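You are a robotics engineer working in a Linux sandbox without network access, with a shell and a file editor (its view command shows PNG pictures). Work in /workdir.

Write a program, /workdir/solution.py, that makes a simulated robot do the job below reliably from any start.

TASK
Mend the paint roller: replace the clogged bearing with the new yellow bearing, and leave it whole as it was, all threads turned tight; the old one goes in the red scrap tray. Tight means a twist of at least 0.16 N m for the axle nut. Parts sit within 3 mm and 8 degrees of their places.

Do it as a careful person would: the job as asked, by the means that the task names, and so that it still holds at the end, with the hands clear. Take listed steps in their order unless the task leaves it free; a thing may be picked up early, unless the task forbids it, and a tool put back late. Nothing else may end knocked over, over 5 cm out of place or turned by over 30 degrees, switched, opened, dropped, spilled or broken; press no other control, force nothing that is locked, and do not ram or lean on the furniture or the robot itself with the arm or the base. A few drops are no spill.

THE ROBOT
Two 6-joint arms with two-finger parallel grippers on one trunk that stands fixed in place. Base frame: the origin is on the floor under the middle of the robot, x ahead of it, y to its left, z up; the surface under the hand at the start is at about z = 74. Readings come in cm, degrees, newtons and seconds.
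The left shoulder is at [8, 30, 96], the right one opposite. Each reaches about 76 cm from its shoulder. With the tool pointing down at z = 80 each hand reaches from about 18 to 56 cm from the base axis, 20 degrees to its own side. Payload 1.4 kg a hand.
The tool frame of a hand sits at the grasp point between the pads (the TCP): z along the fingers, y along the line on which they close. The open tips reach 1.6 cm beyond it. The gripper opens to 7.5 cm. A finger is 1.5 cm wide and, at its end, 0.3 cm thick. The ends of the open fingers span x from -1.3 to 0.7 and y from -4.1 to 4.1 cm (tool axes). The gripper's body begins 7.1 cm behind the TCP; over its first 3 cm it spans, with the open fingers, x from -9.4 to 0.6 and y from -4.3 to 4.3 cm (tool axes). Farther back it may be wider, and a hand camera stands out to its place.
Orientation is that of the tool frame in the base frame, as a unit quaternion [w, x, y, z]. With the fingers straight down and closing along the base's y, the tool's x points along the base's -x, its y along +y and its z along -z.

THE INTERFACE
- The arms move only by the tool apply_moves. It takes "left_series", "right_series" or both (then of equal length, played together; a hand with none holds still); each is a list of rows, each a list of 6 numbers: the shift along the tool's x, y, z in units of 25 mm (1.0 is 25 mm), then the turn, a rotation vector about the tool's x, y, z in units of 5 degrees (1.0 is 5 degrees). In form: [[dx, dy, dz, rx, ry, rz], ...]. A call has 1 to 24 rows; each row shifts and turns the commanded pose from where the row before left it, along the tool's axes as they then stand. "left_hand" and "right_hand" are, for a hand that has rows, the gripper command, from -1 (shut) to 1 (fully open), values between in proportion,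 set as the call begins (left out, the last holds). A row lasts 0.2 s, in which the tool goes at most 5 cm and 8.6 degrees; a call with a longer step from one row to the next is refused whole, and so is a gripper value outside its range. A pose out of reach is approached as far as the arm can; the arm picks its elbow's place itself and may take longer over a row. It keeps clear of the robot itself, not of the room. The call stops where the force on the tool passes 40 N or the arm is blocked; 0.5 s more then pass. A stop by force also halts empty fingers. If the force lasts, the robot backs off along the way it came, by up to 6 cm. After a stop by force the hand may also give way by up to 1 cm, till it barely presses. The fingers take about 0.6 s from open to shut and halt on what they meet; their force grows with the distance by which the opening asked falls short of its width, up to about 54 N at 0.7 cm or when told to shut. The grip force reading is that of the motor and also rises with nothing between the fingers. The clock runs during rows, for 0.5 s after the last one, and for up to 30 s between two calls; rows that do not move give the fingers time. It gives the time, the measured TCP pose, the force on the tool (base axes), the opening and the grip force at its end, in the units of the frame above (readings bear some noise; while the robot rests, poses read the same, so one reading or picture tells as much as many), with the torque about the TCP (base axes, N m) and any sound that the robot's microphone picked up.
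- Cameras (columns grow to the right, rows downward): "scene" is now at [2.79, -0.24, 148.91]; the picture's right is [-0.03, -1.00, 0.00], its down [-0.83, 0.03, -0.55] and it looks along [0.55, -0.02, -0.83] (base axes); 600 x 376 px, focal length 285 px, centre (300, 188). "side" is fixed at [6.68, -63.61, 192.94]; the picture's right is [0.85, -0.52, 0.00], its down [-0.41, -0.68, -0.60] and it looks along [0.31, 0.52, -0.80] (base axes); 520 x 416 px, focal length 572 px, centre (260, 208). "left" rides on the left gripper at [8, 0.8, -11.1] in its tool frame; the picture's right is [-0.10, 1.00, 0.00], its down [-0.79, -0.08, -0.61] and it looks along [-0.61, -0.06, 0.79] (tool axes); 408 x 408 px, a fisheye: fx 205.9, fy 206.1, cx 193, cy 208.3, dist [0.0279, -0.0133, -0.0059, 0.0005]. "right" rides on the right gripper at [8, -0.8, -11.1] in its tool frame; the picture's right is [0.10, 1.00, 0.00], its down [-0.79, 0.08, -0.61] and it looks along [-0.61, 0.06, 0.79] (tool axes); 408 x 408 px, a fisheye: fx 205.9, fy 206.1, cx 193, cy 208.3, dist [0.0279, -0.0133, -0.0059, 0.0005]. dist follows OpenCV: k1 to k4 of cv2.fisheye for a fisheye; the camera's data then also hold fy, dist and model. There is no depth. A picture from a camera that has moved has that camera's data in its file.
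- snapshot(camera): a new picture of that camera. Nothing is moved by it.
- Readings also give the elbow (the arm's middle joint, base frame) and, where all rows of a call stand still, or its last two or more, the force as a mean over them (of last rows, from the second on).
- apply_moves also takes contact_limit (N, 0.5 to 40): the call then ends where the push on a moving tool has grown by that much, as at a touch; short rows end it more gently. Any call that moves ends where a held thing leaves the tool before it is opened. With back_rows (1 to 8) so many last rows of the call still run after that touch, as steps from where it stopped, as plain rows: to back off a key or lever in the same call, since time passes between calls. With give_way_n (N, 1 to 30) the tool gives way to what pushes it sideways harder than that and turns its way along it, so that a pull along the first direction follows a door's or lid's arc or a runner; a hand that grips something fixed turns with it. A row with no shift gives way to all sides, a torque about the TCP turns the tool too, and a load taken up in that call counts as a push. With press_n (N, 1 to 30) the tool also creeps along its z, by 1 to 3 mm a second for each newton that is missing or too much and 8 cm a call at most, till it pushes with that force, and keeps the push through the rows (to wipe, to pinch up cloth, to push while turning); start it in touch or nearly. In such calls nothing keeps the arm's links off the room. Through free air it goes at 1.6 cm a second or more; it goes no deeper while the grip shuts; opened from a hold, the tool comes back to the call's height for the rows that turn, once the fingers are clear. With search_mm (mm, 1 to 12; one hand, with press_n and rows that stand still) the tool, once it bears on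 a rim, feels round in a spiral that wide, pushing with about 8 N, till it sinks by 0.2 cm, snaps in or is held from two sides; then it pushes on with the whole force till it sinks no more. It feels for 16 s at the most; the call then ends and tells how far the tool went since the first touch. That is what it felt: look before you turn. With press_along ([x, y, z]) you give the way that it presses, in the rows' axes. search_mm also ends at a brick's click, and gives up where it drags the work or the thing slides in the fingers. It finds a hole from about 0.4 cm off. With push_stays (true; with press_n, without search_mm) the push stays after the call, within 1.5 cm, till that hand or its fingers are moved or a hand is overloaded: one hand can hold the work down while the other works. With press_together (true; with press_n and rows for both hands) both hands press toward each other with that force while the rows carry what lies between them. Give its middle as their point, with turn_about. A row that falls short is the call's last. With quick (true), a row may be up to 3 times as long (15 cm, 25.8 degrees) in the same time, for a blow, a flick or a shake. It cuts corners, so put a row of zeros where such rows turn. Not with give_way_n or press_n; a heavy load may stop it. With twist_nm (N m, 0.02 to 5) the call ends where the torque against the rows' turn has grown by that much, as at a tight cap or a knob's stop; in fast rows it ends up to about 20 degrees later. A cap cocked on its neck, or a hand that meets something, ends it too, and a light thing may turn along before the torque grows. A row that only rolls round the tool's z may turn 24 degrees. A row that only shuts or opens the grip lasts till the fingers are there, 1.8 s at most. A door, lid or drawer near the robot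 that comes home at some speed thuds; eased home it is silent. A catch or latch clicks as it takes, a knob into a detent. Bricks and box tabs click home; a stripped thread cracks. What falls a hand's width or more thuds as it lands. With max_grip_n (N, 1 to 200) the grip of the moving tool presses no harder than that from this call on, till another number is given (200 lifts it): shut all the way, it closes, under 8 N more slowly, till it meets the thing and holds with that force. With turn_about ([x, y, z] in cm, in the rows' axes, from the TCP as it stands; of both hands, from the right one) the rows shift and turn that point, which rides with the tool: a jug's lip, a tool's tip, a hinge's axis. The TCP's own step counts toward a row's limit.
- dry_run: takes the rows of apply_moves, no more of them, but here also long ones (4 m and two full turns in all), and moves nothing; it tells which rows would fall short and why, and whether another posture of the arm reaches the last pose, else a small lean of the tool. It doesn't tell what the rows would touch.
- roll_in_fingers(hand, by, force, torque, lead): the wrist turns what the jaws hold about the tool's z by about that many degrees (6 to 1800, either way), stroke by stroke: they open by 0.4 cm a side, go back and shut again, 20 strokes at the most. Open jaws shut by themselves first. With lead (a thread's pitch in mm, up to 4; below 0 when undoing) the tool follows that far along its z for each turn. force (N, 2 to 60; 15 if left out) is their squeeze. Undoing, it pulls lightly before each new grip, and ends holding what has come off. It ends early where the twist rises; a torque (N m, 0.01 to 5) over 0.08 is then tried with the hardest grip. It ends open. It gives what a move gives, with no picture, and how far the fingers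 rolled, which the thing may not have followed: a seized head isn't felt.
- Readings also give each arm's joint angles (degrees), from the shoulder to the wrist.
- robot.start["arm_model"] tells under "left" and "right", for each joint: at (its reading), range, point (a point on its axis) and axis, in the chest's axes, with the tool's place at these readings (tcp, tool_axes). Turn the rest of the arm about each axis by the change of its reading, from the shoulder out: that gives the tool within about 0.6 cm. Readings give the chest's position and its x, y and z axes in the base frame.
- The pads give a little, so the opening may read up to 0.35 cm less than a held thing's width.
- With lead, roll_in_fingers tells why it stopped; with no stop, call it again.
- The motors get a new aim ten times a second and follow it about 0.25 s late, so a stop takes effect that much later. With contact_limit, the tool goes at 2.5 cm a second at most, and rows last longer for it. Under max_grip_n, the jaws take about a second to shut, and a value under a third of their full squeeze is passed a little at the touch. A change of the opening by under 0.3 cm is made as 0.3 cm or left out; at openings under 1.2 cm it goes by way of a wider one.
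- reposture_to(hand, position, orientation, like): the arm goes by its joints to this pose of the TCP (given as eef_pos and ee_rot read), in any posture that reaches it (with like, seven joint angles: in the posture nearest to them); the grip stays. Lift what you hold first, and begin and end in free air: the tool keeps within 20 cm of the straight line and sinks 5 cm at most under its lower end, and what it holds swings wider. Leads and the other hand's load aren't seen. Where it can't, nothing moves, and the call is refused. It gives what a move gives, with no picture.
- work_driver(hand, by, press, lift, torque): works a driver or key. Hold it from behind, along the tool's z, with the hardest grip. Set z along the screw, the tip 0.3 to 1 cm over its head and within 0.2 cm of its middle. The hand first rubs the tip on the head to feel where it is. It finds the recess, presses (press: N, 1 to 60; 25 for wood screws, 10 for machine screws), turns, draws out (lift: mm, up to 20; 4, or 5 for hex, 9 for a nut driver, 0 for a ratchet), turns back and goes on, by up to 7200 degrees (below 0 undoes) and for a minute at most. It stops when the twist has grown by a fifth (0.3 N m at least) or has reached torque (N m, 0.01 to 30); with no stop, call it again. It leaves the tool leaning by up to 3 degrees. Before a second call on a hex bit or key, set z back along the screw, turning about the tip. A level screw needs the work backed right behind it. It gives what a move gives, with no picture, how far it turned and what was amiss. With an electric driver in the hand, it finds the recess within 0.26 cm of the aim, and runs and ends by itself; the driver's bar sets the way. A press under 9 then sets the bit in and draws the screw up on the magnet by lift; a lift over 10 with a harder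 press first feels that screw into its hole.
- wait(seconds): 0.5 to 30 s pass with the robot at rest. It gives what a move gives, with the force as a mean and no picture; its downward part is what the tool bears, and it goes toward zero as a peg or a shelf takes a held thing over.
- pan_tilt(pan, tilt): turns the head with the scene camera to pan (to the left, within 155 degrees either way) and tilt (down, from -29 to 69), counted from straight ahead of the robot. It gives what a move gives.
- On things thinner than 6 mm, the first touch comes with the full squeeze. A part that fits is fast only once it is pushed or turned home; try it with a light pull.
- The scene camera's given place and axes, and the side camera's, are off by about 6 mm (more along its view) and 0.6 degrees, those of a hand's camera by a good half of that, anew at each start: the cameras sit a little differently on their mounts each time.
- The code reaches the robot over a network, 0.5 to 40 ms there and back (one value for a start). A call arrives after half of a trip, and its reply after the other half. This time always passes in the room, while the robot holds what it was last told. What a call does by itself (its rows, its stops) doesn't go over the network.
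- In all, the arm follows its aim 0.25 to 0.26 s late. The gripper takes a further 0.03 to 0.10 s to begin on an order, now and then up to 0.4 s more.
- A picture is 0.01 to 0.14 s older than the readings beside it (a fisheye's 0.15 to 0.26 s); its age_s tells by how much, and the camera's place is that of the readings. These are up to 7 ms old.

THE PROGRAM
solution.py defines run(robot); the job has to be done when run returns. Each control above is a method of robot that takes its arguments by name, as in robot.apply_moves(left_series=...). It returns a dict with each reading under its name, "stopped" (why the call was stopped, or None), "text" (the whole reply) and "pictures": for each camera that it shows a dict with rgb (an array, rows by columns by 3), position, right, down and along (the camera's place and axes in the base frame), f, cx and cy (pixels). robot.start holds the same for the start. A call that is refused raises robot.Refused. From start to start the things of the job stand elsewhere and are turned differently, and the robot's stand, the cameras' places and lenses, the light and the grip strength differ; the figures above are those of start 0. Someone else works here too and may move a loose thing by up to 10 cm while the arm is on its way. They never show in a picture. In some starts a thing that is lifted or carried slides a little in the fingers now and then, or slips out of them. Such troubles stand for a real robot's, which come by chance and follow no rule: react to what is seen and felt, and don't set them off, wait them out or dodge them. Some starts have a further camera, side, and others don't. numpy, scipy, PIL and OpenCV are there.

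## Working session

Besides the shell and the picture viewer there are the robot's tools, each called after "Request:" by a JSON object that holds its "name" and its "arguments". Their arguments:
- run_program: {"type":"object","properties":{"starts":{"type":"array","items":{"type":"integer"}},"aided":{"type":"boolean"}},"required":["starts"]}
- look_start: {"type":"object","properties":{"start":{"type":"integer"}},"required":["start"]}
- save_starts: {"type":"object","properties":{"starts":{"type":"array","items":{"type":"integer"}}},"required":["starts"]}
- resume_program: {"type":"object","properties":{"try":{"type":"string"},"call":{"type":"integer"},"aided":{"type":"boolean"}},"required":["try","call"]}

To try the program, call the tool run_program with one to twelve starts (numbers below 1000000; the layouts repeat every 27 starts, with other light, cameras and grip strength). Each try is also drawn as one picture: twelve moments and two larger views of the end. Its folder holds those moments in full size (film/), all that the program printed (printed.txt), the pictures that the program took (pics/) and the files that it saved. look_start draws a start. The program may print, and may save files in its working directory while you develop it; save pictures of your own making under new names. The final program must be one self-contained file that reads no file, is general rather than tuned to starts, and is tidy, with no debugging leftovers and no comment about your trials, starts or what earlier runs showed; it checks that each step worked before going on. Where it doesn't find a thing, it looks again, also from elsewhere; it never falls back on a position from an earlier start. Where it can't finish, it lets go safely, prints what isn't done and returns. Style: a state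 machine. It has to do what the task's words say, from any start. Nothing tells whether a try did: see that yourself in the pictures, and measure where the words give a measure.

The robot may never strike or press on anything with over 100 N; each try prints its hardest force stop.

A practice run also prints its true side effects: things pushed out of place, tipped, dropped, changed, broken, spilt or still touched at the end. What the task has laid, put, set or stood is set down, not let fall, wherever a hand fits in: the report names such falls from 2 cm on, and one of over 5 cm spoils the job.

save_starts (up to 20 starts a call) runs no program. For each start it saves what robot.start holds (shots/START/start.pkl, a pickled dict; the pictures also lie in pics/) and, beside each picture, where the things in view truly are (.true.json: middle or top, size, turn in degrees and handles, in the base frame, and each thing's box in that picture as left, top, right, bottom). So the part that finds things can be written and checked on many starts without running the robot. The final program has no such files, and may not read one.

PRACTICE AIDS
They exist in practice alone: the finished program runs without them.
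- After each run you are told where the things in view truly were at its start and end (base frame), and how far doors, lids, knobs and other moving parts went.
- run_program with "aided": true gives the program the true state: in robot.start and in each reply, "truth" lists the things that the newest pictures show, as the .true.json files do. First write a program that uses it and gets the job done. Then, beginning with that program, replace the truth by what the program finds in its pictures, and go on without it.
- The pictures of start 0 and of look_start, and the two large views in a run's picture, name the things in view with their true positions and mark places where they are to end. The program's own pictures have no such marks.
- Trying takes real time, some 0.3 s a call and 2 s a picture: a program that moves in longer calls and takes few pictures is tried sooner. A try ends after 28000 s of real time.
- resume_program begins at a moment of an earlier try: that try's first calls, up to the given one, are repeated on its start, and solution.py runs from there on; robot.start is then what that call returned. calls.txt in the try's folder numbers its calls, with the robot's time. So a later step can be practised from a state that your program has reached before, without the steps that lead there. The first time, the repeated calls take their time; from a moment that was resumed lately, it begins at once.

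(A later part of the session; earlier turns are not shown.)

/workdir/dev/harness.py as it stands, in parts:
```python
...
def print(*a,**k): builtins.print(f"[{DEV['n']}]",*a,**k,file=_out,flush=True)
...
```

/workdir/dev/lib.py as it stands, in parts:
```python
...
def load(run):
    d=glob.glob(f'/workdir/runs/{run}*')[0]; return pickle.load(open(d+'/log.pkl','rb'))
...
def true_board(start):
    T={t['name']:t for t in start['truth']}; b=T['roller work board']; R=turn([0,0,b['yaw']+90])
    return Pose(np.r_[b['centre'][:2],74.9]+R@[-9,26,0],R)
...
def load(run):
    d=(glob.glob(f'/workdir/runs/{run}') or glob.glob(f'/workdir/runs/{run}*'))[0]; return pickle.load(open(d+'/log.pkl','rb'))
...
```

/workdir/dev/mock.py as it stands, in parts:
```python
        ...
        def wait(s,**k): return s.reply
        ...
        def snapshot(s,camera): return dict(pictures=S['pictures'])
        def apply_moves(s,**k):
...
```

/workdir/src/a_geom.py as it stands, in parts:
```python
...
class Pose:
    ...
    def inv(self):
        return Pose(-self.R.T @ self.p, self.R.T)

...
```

```bash
cd /workdir; grep -n -B30 -A12 -m1 "Trouble" runs/056_start430/out.txt | cut -c1-190
```

```text
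175-[292]     after carry part [-0.04  0.11 16.42] lag [-0.2 -1.  -0.9  0.7  0.1 -0.4] F [0.4, -0.6, -2.5] T [-0.01, -0.07, 0.03] w 2.6 16.7
176-[294]      fit clogged bearing [ 0.08  0.07 16.44] tilt 0.6 moved [ 0.03 -0.02  0.02] agree 0.93 col 0.91 | err [-0.02  0.08  0.09] tilt 0 foot 16.3
177-[296]     after shut part [ 0.08  0.04 16.49] lag [-0.2 -0.9 -1.   0.8  0.1 -0.5] F [1.7, -0.1, -1.2] T [-0.02, 0.01, 0.04] w 2.63 7.7
178-[296]  set_down [ -4. -15.   0.]
179-[296]   travel [ -4.37 -15.23   4.71]
180-[301]      fit clogged bearing [ -3.9  -14.71   2.14] tilt 1.2 moved [-0.01  0.02 -0.02] agree 0.90 col 0.77 | err [0.   0.07 0.09] tilt 1 foot 2.0
181-[302]     after carry part [ -3.9  -15.04   0.8 ] lag [-0.3  0.7  0.4 -0.4 -0.6 -0.1] F [-0.9, -0.9, 1.4] T [0.08, 0.0, 0.01] w 2.63 7.9
182-[302]       settle 0 calls [-0.1   0.04 -0.2 ] -> [-0.1   0.04 -0.2 ] 0.4 deg
183-[303]     after carry part [ -3.91 -15.04   0.02] lag [-0.2  0.9  0.5 -0.6 -0.3  0.5] F [-0.7, -0.1, 3.1] T [0.05, 0.02, -0.03] w 2.63 8.0
184-[305]      fit clogged bearing [ -4.   -14.95   0.04] tilt 0.5 moved [-0.01  0.01 -0.01] agree 0.91 col 0.76 | err [-0.    0.15  0.09] tilt 0 foot 0.0
185-[305]   let_go clogged bearing [ -4.   -14.95   0.  ]
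186-[310]      fit clogged bearing [ -4.   -14.99  -0.01] tilt 0.1 moved [-0.   -0.04 -0.01] agree 0.83 col 0.82 | err [-0.    0.11  0.04] tilt 0 foot 0.0
187-[310] put_on
188-[310]  fetch new bearing left (-12,)
189-[310]   park
190-[310]   approach new bearing -12 0.0
191-[311]    travel [ -2.99 -22.85   4.81]
192-[314]      fit new bearing [ -2.81 -22.44   0.01] tilt 0.1 moved [-0.07  0.27  0.01] agree 0.96 col 1.00 | err [-0.01  0.16  0.06] tilt 0 foot 0.0
193-[318]      fit new bearing [ -2.82 -22.45   0.02] tilt 0.1 moved [-0.01 -0.01  0.02] agree 0.91 col 1.00 | err [-0.02  0.14  0.07] tilt 0 foot 0.0
194-[318]       settle 0 calls [ 0.05 -0.2  -0.16] -> [ 0.05 -0.2  -0.16] 0.5 deg
195-[327]       settle 8 calls [ 0.01  0.05 -0.38] -> [-0.01  0.03 -0.12] 0.7 deg
196-[327]     = approach True
197-[329]     after shut tcp [ -3.17 -22.54   2.39] lag [-0.1 -0.  -0.1 -0.  -0.  -0.1] F [-1.9, 2.4, 0.1] T [-0.03, -0.05, 0.03] w 2.5 16.3
198-[331]      fit new bearing [ -2.89 -22.27   0.04] tilt 0.1 moved [-0.07  0.19  0.04] agree 0.78 col 0.94 | err [-0.09  0.13 -0.11] tilt 0 foot 0.1
199-[333]     after shut part [ -2.86 -22.3    0.05] lag [-0.1 -0.  -0.1  0.  -0.  -0.1] F [-0.4, 0.0, 0.1] T [-0.01, -0.03, -0.02] w 2.52 7.7
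200-[334]     after carry part [ -2.92 -22.42   1.95] lag [ 0.1 -1.5 -0.3  0.4 -0.3  0.1] F [3.1, -2.5, -1.5] T [-0.02, -0.02, -0.06] w 2.52 7.7
201-[336]      fit new bearing [ -2.88 -22.29   1.92] tilt 1.0 moved [0.05 0.03 0.06] agree 0.90 col 0.95 | err [-0.08  0.2  -0.03] tilt 1 foot 1.9
202-[336]  travel [-0.13  0.47 19.05]
203-[339] STOPPED stopped in row 7 (left hand): the held thing left the tool; the commanded pose is now the measured one
204-[339] SOUND heard: thud
205:[340] Trouble: the left arm was stopped: stopped in row 7 (left hand): the held thing left the tool; the commanded pose is now the measured one.
206-[341]    TRUE clogged bearing [ -4.  -15.1   0.8] tilt 0 foot 0.0 | believed [ -4.   -14.99   0.  ]
207-[341]    TRUE new bearing [-1.3 -6.5  1.3] tilt 14 foot -0.2 | believed [ -2.88 -22.29   1.92]
208-[341]    TRUE sleeve [ 2.9 -8.8  4.9] tilt 0 foot 0.0 | believed [ 2.7  -8.75  0.  ]
209-[341]    TRUE end bearing [-3.1 13.4 -0.4] tilt 0 foot -0.9 | believed [-3.19 13.04 -0.9 ]
210-[341]    TRUE nut [ 4.6 13.5 -0.2] tilt 0 foot -0.9 | believed [ 4.44 13.11 -0.9 ]
211-[341] recover
212-[343] inspect
213-[343]  park
214-[343]  travel [-6.47  1.82 21.25]
215-[346]  park
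216-[346]  travel [-6.47  1.82 21.25]
217-[349]      fit new bearing [-0.07 -0.03  3.  ] tilt 0.0 moved [-0.03 -0.03 -0.  ] agree 0.14 col 0.00 | err [1.23 6.47 2.55] tilt 14 foot -0.2
```

```bash
cd /workdir; cat dev/calls.py | head -30; cat > /tmp/t.py <<'E'
exec(open('/workdir/dev/lib.py').read())
for run,a,b in (('056_start434',177,180),('056_start430',336,340),('056_start432',300,308)):
    L=load(run); B=true_board(L['start']); calls=[c for c in L['log'] if c[0]=='call']
    print('==',run)
    for i in range(a-1,b):
        _,name,k,r=calls[i]
        if name!='apply_moves': print(i+1,name); continue
        rows=np.array(k['left_series'])
        prev=[c[3] for c in calls[:i] if 'left_eef_pos' in c[3]][-1]
        print(i+1,name,len(rows),{x:y for x,y in k.items() if 'series' not in x},'clock',prev['clock'],'->',r['clock'],'from',B.inv(prev['left_eef_pos']),'to',B.inv(r['left_eef_pos']),'w',r['left_width'],r['left_finger_force'],r['stopped'])
        if len(rows)>4: print('   cm',np.linalg.norm(rows[:,:3],axis=1)*2.5,'\n   deg',np.linalg.norm(rows[:,3:],axis=1)*5)
E
python3 /tmp/t.py
```

```text
import sys,pickle
for f in ('a_geom',): exec(open(f'/workdir/src/{f}.py').read())
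np.set_printoptions(precision=2, suppress=True, linewidth=220)
L=pickle.load(open(sys.argv[1]+'/log.pkl','rb')); a,b=int(sys.argv[2]),int(sys.argv[3]); h=sys.argv[4] if len(sys.argv)>4 else 'left'
def rp(r):
    w,x,y,z=r[h+'_ee_rot']; return Pose(r[h+'_eef_pos'],Rotation.from_quat([x,y,z,w]).as_matrix())
n=0; C=rp(L['start'])
for x in L['log']:
    if x[0]!='call': continue
    n+=1
    _,name,k,r=x
    s=k.get(h+'_series')
    for row in s or []: C=C@Pose(np.array(row[:3])*2.5,turn(np.array(row[3:])*5))
    if not a<=n<=b or name in('snapshot','wait','pan_tilt'): continue
    print(n,(len(s),round(float(np.abs(s).sum()),1),k.get(h+'_hand')) if s else (name,k),r['clock'],r[h+'_eef_pos'],'cmd-read',rp(r).step_to(C),'F',r[h+'_wrist_force'],r[h+'_width'],r['stopped'] or '', [l for l in r['text'].split('\n')[1:] if not l.startswith(('left','right','chest','head'))] or '')
== 056_start434
177 apply_moves 3 {'left_hand': -1.0, 'max_grip_n': 5} clock 323.4 -> 324.6 from [-0.05 -1.2  19.69] to [-0.02 -1.19 19.73] w 2.48 9.0 None
178 apply_moves 1 {'left_hand': -1.0} clock 324.6 -> 325.4 from [-0.02 -1.19 19.73] to [-0.04 -1.2  19.74] w 2.48 8.7 None
179 apply_moves 24 {} clock 325.4 -> 330.8 from [-0.04 -1.2  19.74] to [ 2.75  5.58 21.88] w 0.0 0.1 stopped in row 16 (left hand): the held thing left the tool; the commanded pose is now the measured one
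   cm [0.53 0.53 0.52 0.93 0.51 0.51 0.53 0.55 0.56 0.57 0.59 0.59 0.6  0.61 0.61 0.63 0.64 0.66 0.66 0.67 0.68 0.68 0.69 0.71] 
   deg [0.27 0.26 0.27 3.02 2.41 2.43 2.42 2.42 2.43 2.44 2.43 2.44 2.44 2.44 2.45 2.45 2.45 2.46 2.46 2.46 2.46 2.47 2.47 2.47]
180 reposture_to
== 056_start430
336 snapshot
337 apply_moves 24 {} clock 554.7 -> 560.6 from [ -3.03 -22.54   4.12] to [ -3.62 -15.07  20.01] w 2.47 3.2 None
   cm [1.24 0.99 1.01 1.   0.94 0.94 0.94 1.67 1.49 0.85 1.09 1.07 1.05 1.05 1.03 0.86 0.7  0.67 0.71 0.71 0.69 0.67 0.65 0.63] 
   deg [0.   0.   0.   0.   0.06 0.06 0.06 0.93 0.74 0.77 0.45 0.45 0.62 0.63 0.62 4.9  4.36 4.35 4.32 4.32 4.33 4.31 4.33 4.33]
338 apply_moves 24 {} clock 560.6 -> 566.0 from [ -3.62 -15.07  20.01] to [-5.37 -6.33 19.75] w 2.44 3.7 None
   cm [0.61 0.59 0.57 0.55 0.53 0.51 0.48 0.47 0.44 0.41 0.4  0.37 0.35 0.34 0.3  0.29 0.27 0.25 0.24 0.21 0.2  0.19 0.18 0.19] 
   deg [4.32 4.33 4.32 4.32 4.33 4.33 4.32 4.33 4.33 4.32 4.33 4.33 4.33 4.33 4.34 4.33 4.33 4.34 4.33 4.33 4.34 4.33 4.34 4.34]
339 apply_moves 24 {} clock 566.0 -> 567.9 from [-5.37 -6.33 19.75] to [-4.79 -5.25 20.04] w 1.2 0.1 stopped in row 7 (left hand): the held thing left the tool; the commanded pose is now the measured one
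   cm [0.17 0.18 0.19 0.2  0.21 0.23 0.24 0.27 0.28 0.3  0.32 0.33 0.35 0.38 0.39 0.41 0.44 0.45 0.48 0.49 0.5  0.53 0.53 0.56] 
   deg [4.33 4.34 4.34 4.34 4.33 4.34 4.34 4.34 4.34 4.34 4.33 4.34 4.34 4.34 4.34 4.34 4.35 4.35 4.34 4.34 4.35 4.35 4.34 4.35]
340 reposture_to
== 056_start432
300 apply_moves 4 {} clock 511.3 -> 512.6 from [  2.7  -21.72   5.3 ] to [  2.66 -21.71   3.51] w 4.47 0.1 None
301 wait
302 snapshot
303 apply_moves 5 {} clock 513.6 -> 515.2 from [  2.66 -21.7    3.5 ] to [  2.64 -21.68   2.92] w 4.47 0.1 None
   cm [0.11 0.21 0.2  0.21 0.  ] 
   deg [0.24 0.14 0.14 0.14 0.  ]
304 apply_moves 2 {} clock 515.2 -> 516.2 from [  2.64 -21.68   2.92] to [  2.5  -21.68   2.67] w 4.47 0.0 None
305 apply_moves 3 {'left_hand': -1.0, 'max_grip_n': 20} clock 516.2 -> 517.7 from [  2.5  -21.68   2.67] to [  2.62 -21.71   2.77] w 2.43 11.3 stopped in row 1 (left hand): the held thing left the tool; the commanded pose is now the measured one
306 reposture_to
307 apply_moves 1 {'left_hand': -1.0} clock 518.4 -> 519.2 from [  2.6  -21.71   2.76] to [  2.6  -21.71   2.76] w 2.44 16.5 None
308 wait
```

View /workdir/runs/056_start430/film.png

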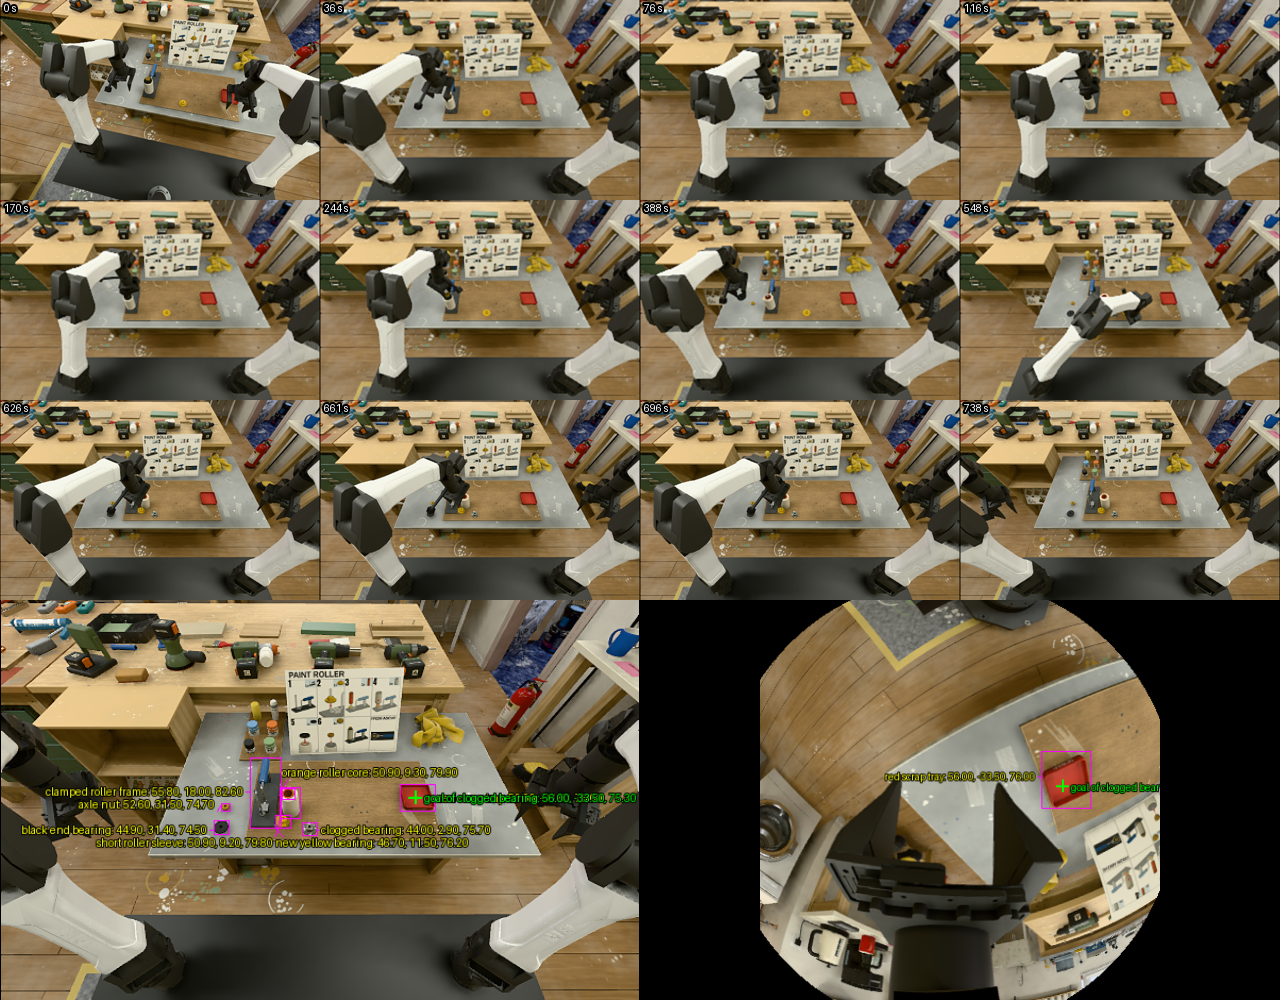

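```bash
cd /workdir; cat > /tmp/t.py <<'E'
exec(open('/workdir/dev/lib.py').read())
import sys
for d in sorted(glob.glob('/workdir/runs/056_*')):
    L=pickle.load(open(d+'/log.pkl','rb')); calls=[c for c in L['log'] if c[0]=='call']
    print('==',d[-3:]); on=False; line=''
    for i,(_,name,k,r) in enumerate(calls):
        if name!='apply_moves': continue
        s='left' if 'left_series' in k else 'right'
        if k.get('max_grip_n')==5: on=True; line=f'  {i+1}: '
        elif on and ('max_grip_n' in k or k.get(s+'_hand',-1)>-1): on=False; print(line)
        if on: line+='%d:%.2f/%.0f '%(len(k[s+'_series']),r[s+'_width'],r[s+'_finger_force'])
E
python3 /tmp/t.py | cut -c1-220
```

```text
== 425
  163: 3:2.62/9 1:2.62/9 24:2.62/9 22:2.62/9 4:2.62/9 5:2.62/9 2:2.62/9 
  196: 3:4.30/8 1:4.30/7 24:4.30/8 13:4.30/7 5:4.30/7 6:4.30/7 2:4.30/8 
  277: 3:2.59/7 1:2.59/7 24:2.55/6 24:2.55/6 24:2.55/6 1:2.55/5 4:2.55/5 6:2.55/6 2:2.55/7 
  312: 3:2.59/7 1:2.59/7 6:2.59/8 24:2.59/7 24:2.59/7 9:2.59/8 
  465: 3:4.30/8 1:4.30/8 6:4.30/7 24:4.30/7 10:4.30/8 
  552: 3:2.66/7 1:2.66/7 6:2.66/7 24:2.66/8 12:2.66/8 
  780: 3:2.62/8 1:2.62/8 6:2.62/8 24:2.62/7 9:2.62/8 2:2.62/8 4:2.62/7 5:2.62/7 2:2.62/7 
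== 426
  172: 3:2.50/9 1:2.50/9 24:2.48/9 24:2.48/8 3:2.48/9 4:2.48/8 2:2.48/9 4:2.48/9 2:2.48/8 
  207: 3:4.29/8 1:4.29/8 24:4.29/7 15:4.29/8 5:4.29/7 5:4.29/7 2:4.29/7 
  282: 3:2.63/8 1:2.63/8 24:2.63/8 24:2.63/8 24:2.63/7 13:2.63/7 4:2.63/7 5:2.63/8 2:2.63/7 
  318: 3:2.44/7 1:2.44/7 6:2.44/8 24:2.44/7 24:2.44/7 24:2.44/7 15:2.44/7 
  440: 3:4.29/8 1:4.29/8 6:4.29/8 24:4.29/8 13:4.29/7 
  503: 3:2.47/7 1:2.47/7 6:2.47/7 24:2.47/7 20:2.47/7 
  762: 3:2.60/7 1:2.60/7 6:2.60/7 24:2.60/7 11:2.60/7 2:2.60/8 5:2.60/8 6:2.60/7 2:2.60/8 
== 427
  156: 3:2.66/10 1:2.66/9 24:2.66/10 20:2.66/10 4:2.66/9 5:2.66/10 2:2.66/10 
  192: 3:4.30/7 1:4.30/8 24:4.30/8 6:4.30/8 4:4.30/7 6:4.30/8 2:4.30/8 
  345: 3:2.45/7 1:2.45/8 24:2.45/8 24:2.45/7 24:2.45/8 16:2.45/8 4:2.45/8 2:2.45/8 4:2.45/8 2:2.45/8 
  377: 3:2.55/8 1:2.55/8 6:2.55/8 24:2.55/8 24:2.55/8 19:2.55/8 
  496: 3:4.30/8 1:4.30/8 6:4.30/8 24:4.30/8 4:4.30/8 
  542: 3:2.62/8 1:2.62/8 6:2.62/8 24:2.62/8 6:2.62/8 
  761: 3:2.55/8 1:2.55/8 6:2.55/8 24:2.55/9 2:2.55/8 2:2.55/8 5:2.55/8 2:2.55/8 2:2.55/8 5:2.55/8 2:2.55/8 
== 428
  185: 3:2.64/9 1:2.64/9 24:2.64/9 23:2.64/9 4:2.64/10 6:2.64/9 2:2.64/9 
  220: 3:4.29/7 1:4.29/7 24:4.29/7 13:4.29/8 5:4.29/8 6:4.29/7 2:4.29/8 
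  294: 3:2.61/8 1:2.61/7 24:2.61/7 24:2.61/8 24:2.61/8 7:2.61/8 4:2.61/8 6:2.61/7 2:2.61/8 
  324: 3:2.48/7 1:2.48/7 6:2.48/7 24:2.48/7 24:2.48/8 24:2.48/7 8:2.48/7 
  456: 3:4.29/8 1:4.29/7 6:4.29/8 24:4.29/8 10:4.29/8 
  522: 3:2.64/8 1:2.64/8 6:2.64/7 24:2.64/7 15:2.64/7 
  744: 3:2.61/8 1:2.61/7 6:2.61/8 24:2.61/7 12:2.61/7 2:2.61/7 4:2.61/7 2:2.61/7 5:2.61/8 2:2.61/7 
== 429
  173: 3:2.64/10 1:2.64/10 24:2.64/9 20:2.64/10 4:2.64/10 5:2.64/9 2:2.64/9 
  208: 3:4.30/7 1:4.30/7 24:4.30/8 7:4.30/8 4:4.30/8 5:4.30/7 2:4.30/7 
  283: 3:2.46/7 1:2.46/7 24:2.46/7 23:2.46/8 4:2.46/7 5:2.46/7 2:2.46/7 
  318: 3:2.62/8 1:2.62/8 6:2.62/8 24:2.62/8 18:2.62/8 
  481: 3:4.29/8 1:4.29/8 6:4.29/8 24:4.29/8 5:4.29/8 
  548: 3:2.66/8 1:2.66/8 6:2.66/8 24:2.66/8 7:2.66/8 
  758: 3:2.61/8 1:2.61/8 6:2.61/8 24:2.61/8 8:2.61/8 2:2.61/8 4:2.61/8 2:2.61/8 5:2.61/8 2:2.61/8 
== 430
  190: 3:2.47/9 1:2.47/9 24:2.47/9 20:2.47/9 4:2.47/9 5:2.47/9 2:2.47/9 
  222: 3:4.29/8 1:4.29/8 24:4.29/8 16:4.29/8 5:4.29/8 5:4.29/8 2:4.29/8 
  295: 3:2.63/7 1:2.63/8 24:2.63/8 24:2.63/8 23:2.63/8 4:2.63/8 6:2.63/8 2:2.63/8 
  332: 3:2.52/8 1:2.52/8 6:2.52/8 24:2.47/3 24:2.44/4 24:1.20/0 2:0.00/0 
== 431
  179: 3:2.64/9 1:2.64/9 24:2.64/9 24:2.64/9 1:2.64/9 4:2.64/8 5:2.64/9 2:2.64/9 
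  214: 3:4.29/7 1:4.29/8 24:4.29/7 13:4.29/7 5:4.29/7 5:4.29/7 2:4.29/7 
  289: 3:2.60/7 1:2.60/7 24:2.60/8 24:2.60/7 24:2.60/7 5:2.60/7 4:2.60/7 5:2.60/7 2:2.60/7 
  322: 3:2.58/7 1:2.58/7 6:2.58/7 24:2.58/7 24:2.58/7 24:2.58/7 21:2.58/7 5:2.58/7 6:2.58/7 2:2.58/7 
  358: 3:2.45/7 1:2.45/7 6:2.45/7 24:2.45/7 20:2.45/6 
  520: 3:4.29/7 1:4.29/7 6:4.29/7 24:4.29/7 11:4.29/7 
  623: 3:2.65/7 1:2.65/8 6:2.65/7 24:2.65/7 15:2.65/6 
  897: 3:2.62/7 1:2.62/7 6:2.62/7 24:2.62/8 12:2.62/7 2:2.62/7 4:2.62/8 6:2.62/7 2:2.62/7 
== 432
  165: 3:2.50/9 1:2.50/9 24:2.50/9 21:2.50/9 4:2.50/9 5:2.50/8 2:2.50/9 
  200: 3:4.30/7 1:4.30/8 24:4.30/7 6:4.30/8 4:4.30/8 5:4.30/8 2:4.30/8 
  279: 3:2.57/8 1:2.57/7 24:2.57/8 24:2.57/7 8:2.57/7 4:2.57/7 6:2.57/7 2:2.57/8 
  310: 3:2.46/6 1:2.46/7 6:2.46/6 24:2.46/6 24:2.44/7 4:2.44/6 
  457: 3:4.29/7 1:4.29/7 6:4.29/7 24:4.29/7 7:4.29/8 
  511: 3:2.50/6 1:2.50/7 6:2.50/7 24:2.50/7 10:2.48/7 
  757: 3:2.63/8 1:2.63/8 6:2.63/7 24:2.63/7 9:2.63/7 2:2.63/7 5:2.63/7 2:2.63/8 2:2.63/7 4:2.63/7 2:2.63/8 
== 433
  179: 3:2.65/9 1:2.65/8 24:2.65/8 24:2.65/8 6:2.65/9 4:2.65/8 4:2.65/9 2:2.65/9 
  219: 3:4.29/7 1:4.29/7 24:4.29/7 12:4.29/8 5:4.29/7 6:4.29/7 2:4.29/7 
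  323: 3:2.52/7 1:2.52/7 24:2.52/8 24:2.52/7 15:2.52/7 4:2.52/7 6:2.52/7 2:2.52/7 
  354: 3:2.44/7 1:2.44/7 6:2.44/7 24:2.44/7 11:2.44/7 
  550: 3:4.30/8 1:4.30/7 6:4.30/8 24:4.30/7 9:4.30/7 
  621: 3:2.65/7 1:2.65/7 6:2.65/7 24:2.65/7 21:2.65/7 
  861: 3:2.55/7 1:2.55/7 6:2.55/7 24:2.55/7 9:2.55/7 2:2.55/7 2:2.55/7 4:2.55/7 2:2.55/7 5:2.55/7 2:2.55/7 
== 434
  177: 3:2.48/9 1:2.48/9 24:0.00/0 2:0.00/0 
== 444
  171: 3:2.61/9 1:2.61/9 24:2.61/9 24:2.61/9 19:2.61/9 5:2.61/9 5:2.61/8 2:2.61/8 
  206: 3:4.29/7 1:4.29/7 24:4.29/7 16:4.29/8 5:4.29/7 5:4.29/7 2:4.29/7 
  287: 3:2.48/6 1:2.48/7 24:2.48/7 24:2.48/7 6:2.48/6 5:2.48/7 5:2.46/6 2:2.46/7 
  318: 3:2.49/7 1:2.49/7 6:2.49/7 24:2.49/7 24:2.49/6 17:2.49/7 
  464: 3:4.29/8 1:4.29/7 6:4.29/7 24:4.29/7 15:4.29/7 
  513: 3:2.56/7 1:2.56/7 6:2.56/7 24:2.56/7 24:2.56/7 13:2.56/7 
  721: 3:2.60/8 1:2.60/6 6:2.60/7 24:2.60/7 24:2.60/7 24:2.60/7 24:2.60/7 24:2.60/7 13:2.60/7 2:2.60/7 5:2.60/7 5:2.60/7 2:2.60/7 
== 445
  181: 3:2.60/10 1:2.60/10 24:2.60/10 24:2.60/9 24:2.60/10 3:2.60/10 5:2.60/9 5:2.62/7 2:2.62/7 
  217: 3:4.28/8 1:4.28/8 24:4.30/7 24:4.30/8 7:4.30/8 5:4.30/8 6:4.30/8 2:4.30/9 
  293: 3:2.62/8 1:2.62/8 24:2.62/8 12:2.62/8 5:2.62/8 5:2.62/8 2:2.62/8 
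  329: 3:2.60/8 1:2.60/8 6:2.60/8 24:2.60/9 24:2.60/8 
  462: 3:4.65/8 1:4.65/8 6:4.65/8 24:4.65/8 24:4.65/8 8:4.65/8 
  513: 3:2.48/7 1:2.48/7 6:2.48/7 24:2.48/7 24:2.48/8 19:2.48/7 
  735: 3:2.60/8 1:2.60/8 6:2.60/8 24:2.60/8 24:2.60/8 24:2.60/8 24:2.60/8 4:2.60/8 2:2.60/8 5:2.60/8 4:2.60/8 5:2.60/8 2:2.60/8 
```

```bash
cd /workdir; cat dev/rp.py | head -40; for r in 049_start420 050_start419 051_start420 052_start420 053_start420 054_start420; do echo "== $r"; tail -32 runs/$r/solution.py | cut -c1-170 | grep -v "^$" | tail -16; echo "-- printed"; head -12 runs/$r/printed.txt | cut -c1-170; done; sed -n 170,182p runs/056_start434/calls.txt
```

```text
# rp.py: replay(run, upto, setup) runs a run's own program on its logged replies; setup(G) may patch it
import sys,pickle,os
class Done(BaseException): pass
def replay(run,upto,setup):
    d='/workdir/runs/'+run; L=pickle.load(open(d+'/log.pkl','rb')); calls=[x for x in L['log'] if x[0]=='call']
    os.makedirs('/tmp/rp',exist_ok=True); os.chdir('/tmp/rp')
    G={'__name__':'sol'}; exec(open(d+'/solution.py').read(),G)
    class R:
        start=L['start']; n=0
        class Refused(Exception): pass
        def __getattr__(s,name):
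            def f(**k):
                if s.n>=min(upto,len(calls)): raise Done
                x=calls[s.n]; assert x[1]==name,(s.n,name,x[1]); s.n+=1; return x[3]
            return f
    r=R()
    if 'truth' in r.start: G['DEV']['B']=G['true_board'](r.start)
    job=G['Job'](r); setup(G,r,job)
    try: job.run()
    except Done: pass
    return G,job
== 049_start420
def run(robot):
    r = robot.start
    print([l for l in r['text'].split('\n') if not l.startswith(('right', 'chest', 'head'))][:14])
    for k in range(8):
        print(r.get('clock'), [(t['centre'], t['tilt']) for t in r.get('truth', []) if 'black end' in t['name']])
        r = robot.snapshot(camera='scene') if k % 2 == 0 else robot.apply_moves(right_series=[[0] * 6])
        if 'heard' in r['text']: print([l for l in r['text'].split('\n') if 'heard' in l])
-- printed
['clock: 390.3', 'left_eef_pos: [41.07, 33.91, 95.8]', 'left_ee_rot: [0.075, -0.029, 0.997, 0.003]', 'left_wrist_force: [-2.7, -0.6, -0.3]', 'left_ft_torque: [0.01, -0.01
390.3 [([34.8, 43.3, 0.6], 178)]
None [([34.8, 43.3, 0.6], 180)]
391.1 [([34.8, 43.3, 0.5], 180)]
None [([34.8, 43.3, 0.5], 180)]
391.8 [([34.8, 43.3, 0.5], 180)]
None [([34.8, 43.3, 0.5], 180)]
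392.6 [([34.8, 43.3, 0.5], 180)]
None [([34.8, 43.3, 0.5], 180)]
== 050_start419
def run(robot):
    r = robot.start
    print([l for l in r['text'].split('\n') if not l.startswith(('right', 'chest', 'head'))][:14])
    for k in range(8):
        print(r.get('clock'), [(t['centre'], t['tilt']) for t in r.get('truth', []) if 'black end' in t['name']])
        r = robot.snapshot(camera='scene') if k % 2 == 0 else robot.apply_moves(right_series=[[0] * 6])
        if 'heard' in r['text']: print([l for l in r['text'].split('\n') if 'heard' in l])
-- printed
['clock: 395.1', 'left_eef_pos: [46.4, 32.02, 95.76]', 'left_ee_rot: [0.089, -0.006, 0.996, -0.009]', 'left_wrist_force: [-4.2, -1.6, -0.8]', 'left_ft_torque: [-0.02, 0.0
395.1 [([38.3, 9.2, 0.5], 180)]
None [([38.3, 9.2, 0.5], 180)]
395.9 [([38.3, 9.2, 0.5], 180)]
None [([38.3, 9.2, 0.5], 180)]
396.6 [([38.3, 9.2, 0.5], 180)]
None [([38.3, 9.2, 0.5], 180)]
397.4 [([38.3, 9.2, 0.5], 180)]
None [([38.3, 9.2, 0.5], 180)]
== 051_start420
    r = robot.start
    def tell(tag, r):
        print(tag, r.get('clock'), r.get('left_eef_pos'), r.get('left_width'), r.get('left_finger_force'), [(t['centre'], t['tilt']) for t in r.get('truth', []) if 'black
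              [l[:40] for l in r['text'].split('\n') if 'heard' in l or 'stopped' in l])
    robot.snapshot(camera='scene')
    r = robot.wait(seconds=0.5); tell('start', r)
    if GRIP:
        r = robot.apply_moves(left_series=[[0] * 6] * 5, left_hand=-1, max_grip_n=GRIP); tell('grip', r)
    for k, (shift, roll) in enumerate([((0, 0, 0.5), 0)] + [((-0.2, 0.85, 0), -4)] * 4 + [((0, 0, -1.2), 0)] * 3):
        w, x, y, z = r['left_ee_rot']; R = Rotation.from_quat([x, y, z, w]).as_matrix(); rows = []
        for _ in range(4):
            rot = R.T @ [0, 0, roll]
            rows.append([*map(float, R.T @ shift / 2.5), *map(float, rot / 5)]); R = R @ Rotation.from_rotvec(np.radians(rot)).as_matrix()
        r = robot.apply_moves(left_series=rows); tell(k, r)
        if r['stopped']: break
    tell('end', robot.wait(seconds=2))
-- printed
start 386.2 [43.06, 23.06, 93.75] 4.26 16.3 [([43.1, 22.9, 91.9], 0)] []
0 387.6 [43.03, 23.02, 95.7] 4.26 16.6 [([43.1, 22.9, 93.9], 0)] []
1 388.9 [42.79, 26.29, 96.31] 4.26 17.0 [([42.9, 26.0, 94.6], 1)] []
2 390.9 [41.8, 29.79, 96.31] 3.1 0.1 [([20.5, 26.6, 2.7], 90)] ['heard: thud, thud', 'stopped in row 4 (left hand): the held t']
end 393.5 [41.81, 29.77, 96.3] 0.0 34.2 [] []
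== 052_start420
    r = robot.start
    def tell(tag, r):
        print(tag, r.get('clock'), r.get('left_eef_pos'), r.get('left_width'), r.get('left_finger_force'), [(t['centre'], t['tilt']) for t in r.get('truth', []) if 'black
              [l[:40] for l in r['text'].split('\n') if 'heard' in l or 'stopped' in l])
    robot.snapshot(camera='scene')
    r = robot.wait(seconds=0.5); tell('start', r)
    if GRIP:
        r = robot.apply_moves(left_series=[[0] * 6] * 5, left_hand=-1, max_grip_n=GRIP); tell('grip', r)
    for k, (shift, roll) in enumerate([((0, 0, 0.5), 0)] + [((-0.2, 0.85, 0), -4)] * 4 + [((0, 0, -1.2), 0)] * 3):
        w, x, y, z = r['left_ee_rot']; R = Rotation.from_quat([x, y, z, w]).as_matrix(); rows = []
        for _ in range(4):
            rot = R.T @ [0, 0, roll]
            rows.append([*map(float, R.T @ shift / 2.5), *map(float, rot / 5)]); R = R @ Rotation.from_rotvec(np.radians(rot)).as_matrix()
        r = robot.apply_moves(left_series=rows); tell(k, r)
        if r['stopped']: break
    tell('end', robot.wait(seconds=2))
-- printed
start 386.2 [43.07, 23.05, 93.74] 4.26 16.4 [([43.1, 22.9, 91.9], 0)] []
grip 387.8 [43.05, 23.02, 93.76] 4.29 7.5 [([43.1, 22.9, 92.0], 0)] []
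0 389.1 [43.08, 23.03, 95.83] 4.29 8.3 [([43.2, 22.9, 94.0], 0)] []
1 390.4 [42.54, 26.38, 96.31] 4.29 8.4 [([42.6, 26.2, 94.6], 1)] []
2 391.7 [42.07, 29.8, 96.32] 4.29 7.8 [([42.1, 29.6, 94.6], 1)] []
3 393.1 [41.19, 33.21, 96.3] 4.29 7.6 [([41.2, 33.1, 94.6], 1)] []
4 394.4 [40.36, 36.69, 96.21] 4.29 8.2 [([40.4, 36.6, 94.5], 2)] []
5 395.7 [39.95, 36.6, 91.98] 4.29 8.0 [([39.9, 36.5, 90.3], 1)] []
6 397.1 [40.07, 36.71, 87.6] 4.29 8.3 [([40.1, 36.6, 85.9], 2)] []
7 398.4 [40.1, 36.64, 82.78] 4.29 7.9 [([40.1, 36.6, 81.1], 2)] []
end 400.9 [40.03, 36.61, 82.73] 4.29 7.3 [([40.0, 36.6, 81.1], 2)] []
== 053_start420
    r = robot.start
    def tell(tag, r):
        print(tag, r.get('clock'), r.get('left_eef_pos'), r.get('left_width'), r.get('left_finger_force'), [(t['centre'], t['tilt']) for t in r.get('truth', []) if 'black
              [l[:40] for l in r['text'].split('\n') if 'heard' in l or 'stopped' in l])
    robot.snapshot(camera='scene')
    r = robot.wait(seconds=0.5); tell('start', r)
    if GRIP:
        r = robot.apply_moves(left_series=[[0] * 6] * 5, left_hand=-1, max_grip_n=GRIP); tell('grip', r)
    for k, (shift, roll) in enumerate([((0, 0, 0.5), 0)] + [((-0.2, 0.85, 0), -4)] * 4 + [((0, 0, -1.2), 0)] * 3):
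        w, x, y, z = r['left_ee_rot']; R = Rotation.from_quat([x, y, z, w]).as_matrix(); rows = []
        for _ in range(4):
            rot = R.T @ [0, 0, roll]
            rows.append([*map(float, R.T @ shift / 2.5), *map(float, rot / 5)]); R = R @ Rotation.from_rotvec(np.radians(rot)).as_matrix()
        r = robot.apply_moves(left_series=rows); tell(k, r)
        if r['stopped']: break
    tell('end', robot.wait(seconds=2))
-- printed
start 386.2 [43.07, 23.05, 93.74] 4.26 16.4 [([43.1, 22.9, 91.9], 0)] []
grip 387.7 [43.07, 23.04, 93.76] 4.26 17.2 [([43.2, 22.9, 92.0], 0)] []
0 389.1 [43.08, 23.02, 95.76] 4.26 17.1 [([43.2, 22.9, 94.0], 0)] []
1 390.4 [42.49, 26.34, 96.35] 4.26 17.2 [([42.5, 26.1, 94.6], 1)] []
2 391.7 [42.08, 29.81, 96.31] 4.26 16.6 [([42.1, 29.6, 94.6], 1)] []
3 393.1 [41.15, 33.22, 96.41] 4.26 16.4 [([41.2, 33.1, 94.7], 1)] []
4 394.4 [40.41, 36.62, 96.21] 4.26 17.0 [([40.4, 36.5, 94.5], 1)] []
5 395.7 [39.91, 36.55, 92.01] 4.26 16.8 [([39.9, 36.5, 90.3], 1)] []
6 397.1 [40.05, 36.6, 87.6] 4.26 17.7 [([40.1, 36.5, 85.9], 2)] []
7 398.4 [40.11, 36.53, 82.75] 4.26 16.7 [([40.1, 36.5, 81.1], 2)] []
end 400.9 [40.09, 36.57, 82.74] 4.26 16.8 [([40.1, 36.5, 81.1], 2)] []
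== 054_start420
    r = robot.start
    def tell(tag, r):
        print(tag, r.get('clock'), r.get('left_eef_pos'), r.get('left_width'), r.get('left_finger_force'), [(t['centre'], t['tilt']) for t in r.get('truth', []) if 'black
              [l[:40] for l in r['text'].split('\n') if 'heard' in l or 'stopped' in l])
    robot.snapshot(camera='scene')
    r = robot.wait(seconds=0.5); tell('start', r)
    if GRIP:
        r = robot.apply_moves(left_series=[[0] * 6] * 5, left_hand=-1, max_grip_n=GRIP); tell('grip', r)
    for k, (shift, roll) in enumerate([((0, 0, 0.5), 0)] + [((-0.2, 0.85, 0), -4)] * 4 + [((0, 0, -1.2), 0)] * 3):
        w, x, y, z = r['left_ee_rot']; R = Rotation.from_quat([x, y, z, w]).as_matrix(); rows = []
        for _ in range(4):
            rot = R.T @ [0, 0, roll]
            rows.append([*map(float, R.T @ shift / 2.5), *map(float, rot / 5)]); R = R @ Rotation.from_rotvec(np.radians(rot)).as_matrix()
        r = robot.apply_moves(left_series=rows, max_grip_n=5); tell(k, r)
        if r['stopped']: break
    tell('end', robot.wait(seconds=2))
-- printed
start 386.2 [43.07, 23.05, 93.74] 4.26 16.4 [([43.1, 22.9, 91.9], 0)] []
0 387.6 [43.03, 23.04, 95.77] 4.29 7.5 [([43.1, 22.9, 94.0], 0)] []
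1 388.9 [42.76, 26.32, 96.27] 4.29 8.3 [([42.8, 26.1, 94.5], 1)] []
2 390.2 [41.9, 29.71, 96.34] 4.29 7.8 [([42.0, 29.5, 94.6], 1)] []
3 391.5 [41.31, 33.28, 96.3] 4.29 7.9 [([41.3, 33.1, 94.6], 2)] []
4 392.9 [40.4, 36.61, 96.35] 4.29 7.8 [([40.4, 36.6, 94.6], 2)] []
5 394.2 [40.0, 36.59, 92.12] 4.29 8.2 [([40.0, 36.5, 90.4], 2)] []
6 395.5 [39.99, 36.63, 87.64] 4.29 8.0 [([40.0, 36.5, 85.9], 2)] []
7 396.9 [39.96, 36.6, 82.86] 4.29 7.3 [([40.0, 36.5, 81.2], 2)] []
end 399.4 [39.94, 36.59, 82.85] 4.29 7.9 [([40.0, 36.5, 81.2], 2)] []
170 318.6 s apply_moves
171 319.7 s wait
172 319.7 s snapshot
173 320.9 s apply_moves
174 322.3 s apply_moves
175 323.4 s wait
176 323.4 s snapshot
177 324.6 s apply_moves
178 325.4 s apply_moves
179 330.8 s apply_moves
180 331.6 s reposture_to
181 331.6 s snapshot
182 332.6 s apply_moves
```

```bash
cd /workdir; cat > dev/regrip.py <<'E'
# regrip.py RUN first last GRIP NAME: writes a solution.py that repeats a run's calls with another max_grip_n
import sys,pickle
run,a,b,grip,name=sys.argv[1],int(sys.argv[2]),int(sys.argv[3]),int(sys.argv[4]),sys.argv[5]
L=pickle.load(open(f'/workdir/runs/{run}/log.pkl','rb')); calls=[c for c in L['log'] if c[0]=='call']
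out=[]
for _,n,k,r in calls[a-1:b]:
    k=dict(k)
    if 'max_grip_n' in k: k['max_grip_n']=grip
    out.append((n,k))
open('/workdir/solution.py','w').write(f'''CALLS={out!r}
def run(robot):
    def tell(r): print(r.get('clock'),r.get('left_eef_pos'),r.get('left_width'),r.get('left_finger_force'),[(t['centre'],t['tilt']) for t in r.get('truth',[]) if {name!r} in t['name']],[l[:50] for l in r['text'].split('\\n') if 'heard' in l or 'stopped' in l])
    for n,k in CALLS:
        r=getattr(robot,n)(**k); tell(r)
        if r.get('stopped'): break
    tell(robot.wait(seconds=2)); tell(robot.snapshot(camera='scene'))
''')
E
python3 dev/regrip.py 056_start434 177 179 50 "axle nut"
```

```text
(no output)
```

Request:
{"name": "resume_program", "arguments": {"try": "056_start434", "call": 176, "aided": true}}

```text
start 434: the program ran to its end; ended at 332 s after 5 calls; force stops 0; side effects: none; picture: runs/057_start434/film.png
truly, at the start (base frame, cm): new yellow bearing middle [40.6, 7.6, 75.7], turned -43.0 degrees; short roller sleeve middle [48.0, 18.0, 83.3], turned -90.0 degrees; black end bearing middle [48.0, 18.0, 88.3], turned -90.0 degrees; axle nut middle [48.0, 18.0, 89.7], turned -90.0 degrees; clogged bearing middle [48.0, 18.0, 78.7], turned -90.0 degrees; roller scrap top [56.0, -33.5, 75.3], turned -90.0 degrees; red scrap tray middle [56.0, -33.5, 76.0], turned -90.0 degrees; clamped roller frame middle [55.7, 18.0, 82.6], turned -90.0 degrees; roller work board middle [57.0, -8.0, 74.4], turned -90.0 degrees; wax pot middle [79.7, 27.0, 77.1], turned -90.0 degrees; green touch-up pot middle [79.7, 19.0, 77.5], turned -90.0 degrees
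truly, at the end (base frame, cm): 
324.6 [47.92, 16.79, 94.6] 2.42 54.8 [([48.0, 18.0, 92.4], 0)] []
325.3 [47.93, 16.79, 94.61] 2.42 54.8 [([48.0, 18.0, 92.4], 0)] []
329.1 [50.45, 23.02, 96.46] 0.0 42.4 [] ['heard: thud', 'stopped in row 16 (left hand): the held thing left']
331.6 [50.44, 23.01, 96.46] 0.0 42.3 [] []
None None None None [] []
```

```bash
cd /workdir; python3 dev/regrip.py 056_start430 332 339 20 "new yellow"; cat runs/057_start434/printed.txt | cut -c1-200
```

```text
324.6 [47.92, 16.79, 94.6] 2.42 54.8 [([48.0, 18.0, 92.4], 0)] []
325.3 [47.93, 16.79, 94.61] 2.42 54.8 [([48.0, 18.0, 92.4], 0)] []
329.1 [50.45, 23.02, 96.46] 0.0 42.4 [] ['heard: thud', 'stopped in row 16 (left hand): the held thing left']
331.6 [50.44, 23.01, 96.46] 0.0 42.3 [] []
None None None None [] []
```

Request:
{"name": "resume_program", "arguments": {"try": "056_start430", "call": 331, "aided": true}}

```text
start 430: the program ran to its end; ended at 569 s after 10 calls; force stops 0; side effects: none; picture: runs/058_start430/film.png
truly, at the start (base frame, cm): new yellow bearing middle [45.2, -4.6, 75.7], turned 104.0 degrees; short roller sleeve middle [48.0, 18.0, 83.3], turned -90.0 degrees; black end bearing middle [48.0, 18.0, 88.3], turned -90.0 degrees; axle nut middle [48.0, 18.0, 89.7], turned -90.0 degrees; clogged bearing middle [48.0, 18.0, 78.7], turned -90.0 degrees; roller scrap top [56.0, -33.5, 75.3], turned -90.0 degrees; red scrap tray middle [56.0, -33.5, 76.0], turned -90.0 degrees; clamped roller frame middle [55.7, 18.0, 82.6], turned -90.0 degrees; roller work board middle [57.0, -8.0, 74.4], turned -90.0 degrees; wax pot middle [79.7, 27.0, 77.1], turned -90.0 degrees; green touch-up pot middle [79.7, 19.0, 77.5], turned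 -90.0 degrees
truly, at the end (base frame, cm): new yellow bearing middle [47.3, 4.7, 76.1], turned -67.0 degrees; orange roller core middle [50.9, 9.3, 79.9], turned -109.0 degrees; short roller sleeve middle [50.8, 9.2, 79.8], turned -108.0 degrees; black end bearing middle [44.9, 31.4, 74.5], turned -65.0 degrees; axle nut middle [52.6, 31.5, 74.7], turned -67.0 degrees; clogged bearing middle [44.0, 2.8, 75.7], turned 30.0 degrees; roller scrap top [56.0, -33.5, 75.3], turned -90.0 degrees; clamped roller frame middle [55.8, 18.0, 82.6], turned -90.0 degrees; roller work board middle [57.0, -8.0, 74.4], turned -90.0 degrees; red scrap tray middle [56.0, -33.5, 76.0], turned -90.0 degrees; green touch-up pot middle [79.7, 19.0, 77.5], turned -90.0 degrees; wax pot middle [79.7, 27.0, 77.1], turned -90.0 degrees
551.1 [45.03, -4.41, 77.13] 2.5 16.5 [([45.2, -4.4, 75.9], 0)] []
551.8 [45.03, -4.41, 77.13] 2.5 16.7 [([45.2, -4.4, 75.9], 0)] []
553.6 [44.92, -4.49, 78.97] 2.5 17.2 [([45.1, -4.4, 77.7], 1)] []
554.6 [44.92, -4.5, 78.98] 2.5 17.0 [([45.1, -4.4, 77.7], 1)] []
None None None None [([45.1, -4.4, 77.7], 1)] []
560.1 [44.4, 2.92, 94.95] 2.42 16.2 [([44.3, 2.7, 93.4], 12)] []
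565.4 [42.72, 11.66, 94.65] 2.39 16.7 [([42.4, 11.1, 92.5], 22)] []
566.9 [43.16, 12.6, 94.89] 1.2 0.1 [([47.3, 4.7, 76.1], 9)] ['heard: thud', 'stopped in row 6 (left hand): the held thing left ']
569.4 [43.14, 12.57, 94.87] 0.0 0.0 [([47.3, 4.7, 76.1], 9)] []
None None None None [([47.3, 4.7, 76.1], 9)] []
```

```bash
cd /workdir
cat > dev/route.py <<'E'
# route.py GRIP DX DY NAME: a solution.py that carries the held part level in one direction, and tells where it ends
import sys
grip,dx,dy,name=int(sys.argv[1]),float(sys.argv[2]),float(sys.argv[3]),sys.argv[4]
open('/workdir/solution.py','w').write(f'''import numpy as np
from scipy.spatial.transform import Rotation
def run(robot):
    def tell(r): print(r.get('clock'),r.get('left_eef_pos'),r.get('left_width'),r.get('left_finger_force'),[(t['centre'],t['tilt']) for t in r.get('truth',[]) if {name!r} in t['name']],[l[:50] for l in r['text'].split('\\n') if 'heard' in l or 'stopped' in l])
    robot.apply_moves(left_series=[[0]*6]*3,left_hand=-1.0,max_grip_n={grip})
    r=robot.apply_moves(left_series=[[0]*6],left_hand=-1.0); tell(r)
    w,x,y,z=r['left_ee_rot']; R=Rotation.from_quat([x,y,z,w]).as_matrix()
    tell(robot.apply_moves(left_series=[[*map(float,R.T@[{dx},{dy},0]/2.5),0,0,0]]*24))
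    robot.wait(seconds=2); tell(robot.snapshot(camera='scene'))
''')
E
python3 dev/route.py 5 0 -0.6 "axle nut"
```

```text
(no output)
```

Request:
{"name": "resume_program", "arguments": {"try": "056_start434", "call": 176, "aided": true}}

```text
start 434: the program ran to its end; ended at 332 s after 5 calls; force stops 0; side effects: none; picture: runs/059_start434/film.png
truly, at the start (base frame, cm): new yellow bearing middle [40.6, 7.6, 75.7], turned -43.0 degrees; short roller sleeve middle [48.0, 18.0, 83.3], turned -90.0 degrees; black end bearing middle [48.0, 18.0, 88.3], turned -90.0 degrees; axle nut middle [48.0, 18.0, 89.7], turned -90.0 degrees; clogged bearing middle [48.0, 18.0, 78.7], turned -90.0 degrees; roller scrap top [56.0, -33.5, 75.3], turned -90.0 degrees; red scrap tray middle [56.0, -33.5, 76.0], turned -90.0 degrees; clamped roller frame middle [55.7, 18.0, 82.6], turned -90.0 degrees; roller work board middle [57.0, -8.0, 74.4], turned -90.0 degrees; wax pot middle [79.7, 27.0, 77.1], turned -90.0 degrees; green touch-up pot middle [79.7, 19.0, 77.5], turned -90.0 degrees
truly, at the end (base frame, cm): new yellow bearing middle [40.6, 7.6, 75.7], turned -43.0 degrees; short roller sleeve middle [48.0, 18.0, 83.3], turned -90.0 degrees; black end bearing middle [48.0, 18.0, 88.3], turned -90.0 degrees; axle nut middle [56.8, 7.7, 75.6], turned 131.0 degrees; roller scrap top [56.0, -33.5, 75.3], turned -90.0 degrees; clamped roller frame middle [55.7, 18.0, 82.6], turned -90.0 degrees; roller work board middle [57.0, -8.0, 74.4], turned -90.0 degrees; red scrap tray middle [56.0, -33.5, 76.0], turned -90.0 degrees; green touch-up pot middle [79.7, 19.0, 77.5], turned -90.0 degrees; wax pot middle [79.7, 27.0, 77.1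], turned -90.0 degrees
325.3 [47.96, 16.81, 94.62] 2.48 8.9 [([48.0, 18.0, 92.4], 0)] []
329.7 [47.96, 8.8, 95.96] 0.0 4.0 [([56.8, 7.7, 75.6], 180)] ['heard: thud', 'stopped in row 14 (left hand): the held thing left']
None None None None [([56.8, 7.7, 75.6], 180)] []
```

```bash
cd /workdir; python3 dev/route.py 1 0 -0.6 "axle nut"
```

```text
(no output)
```

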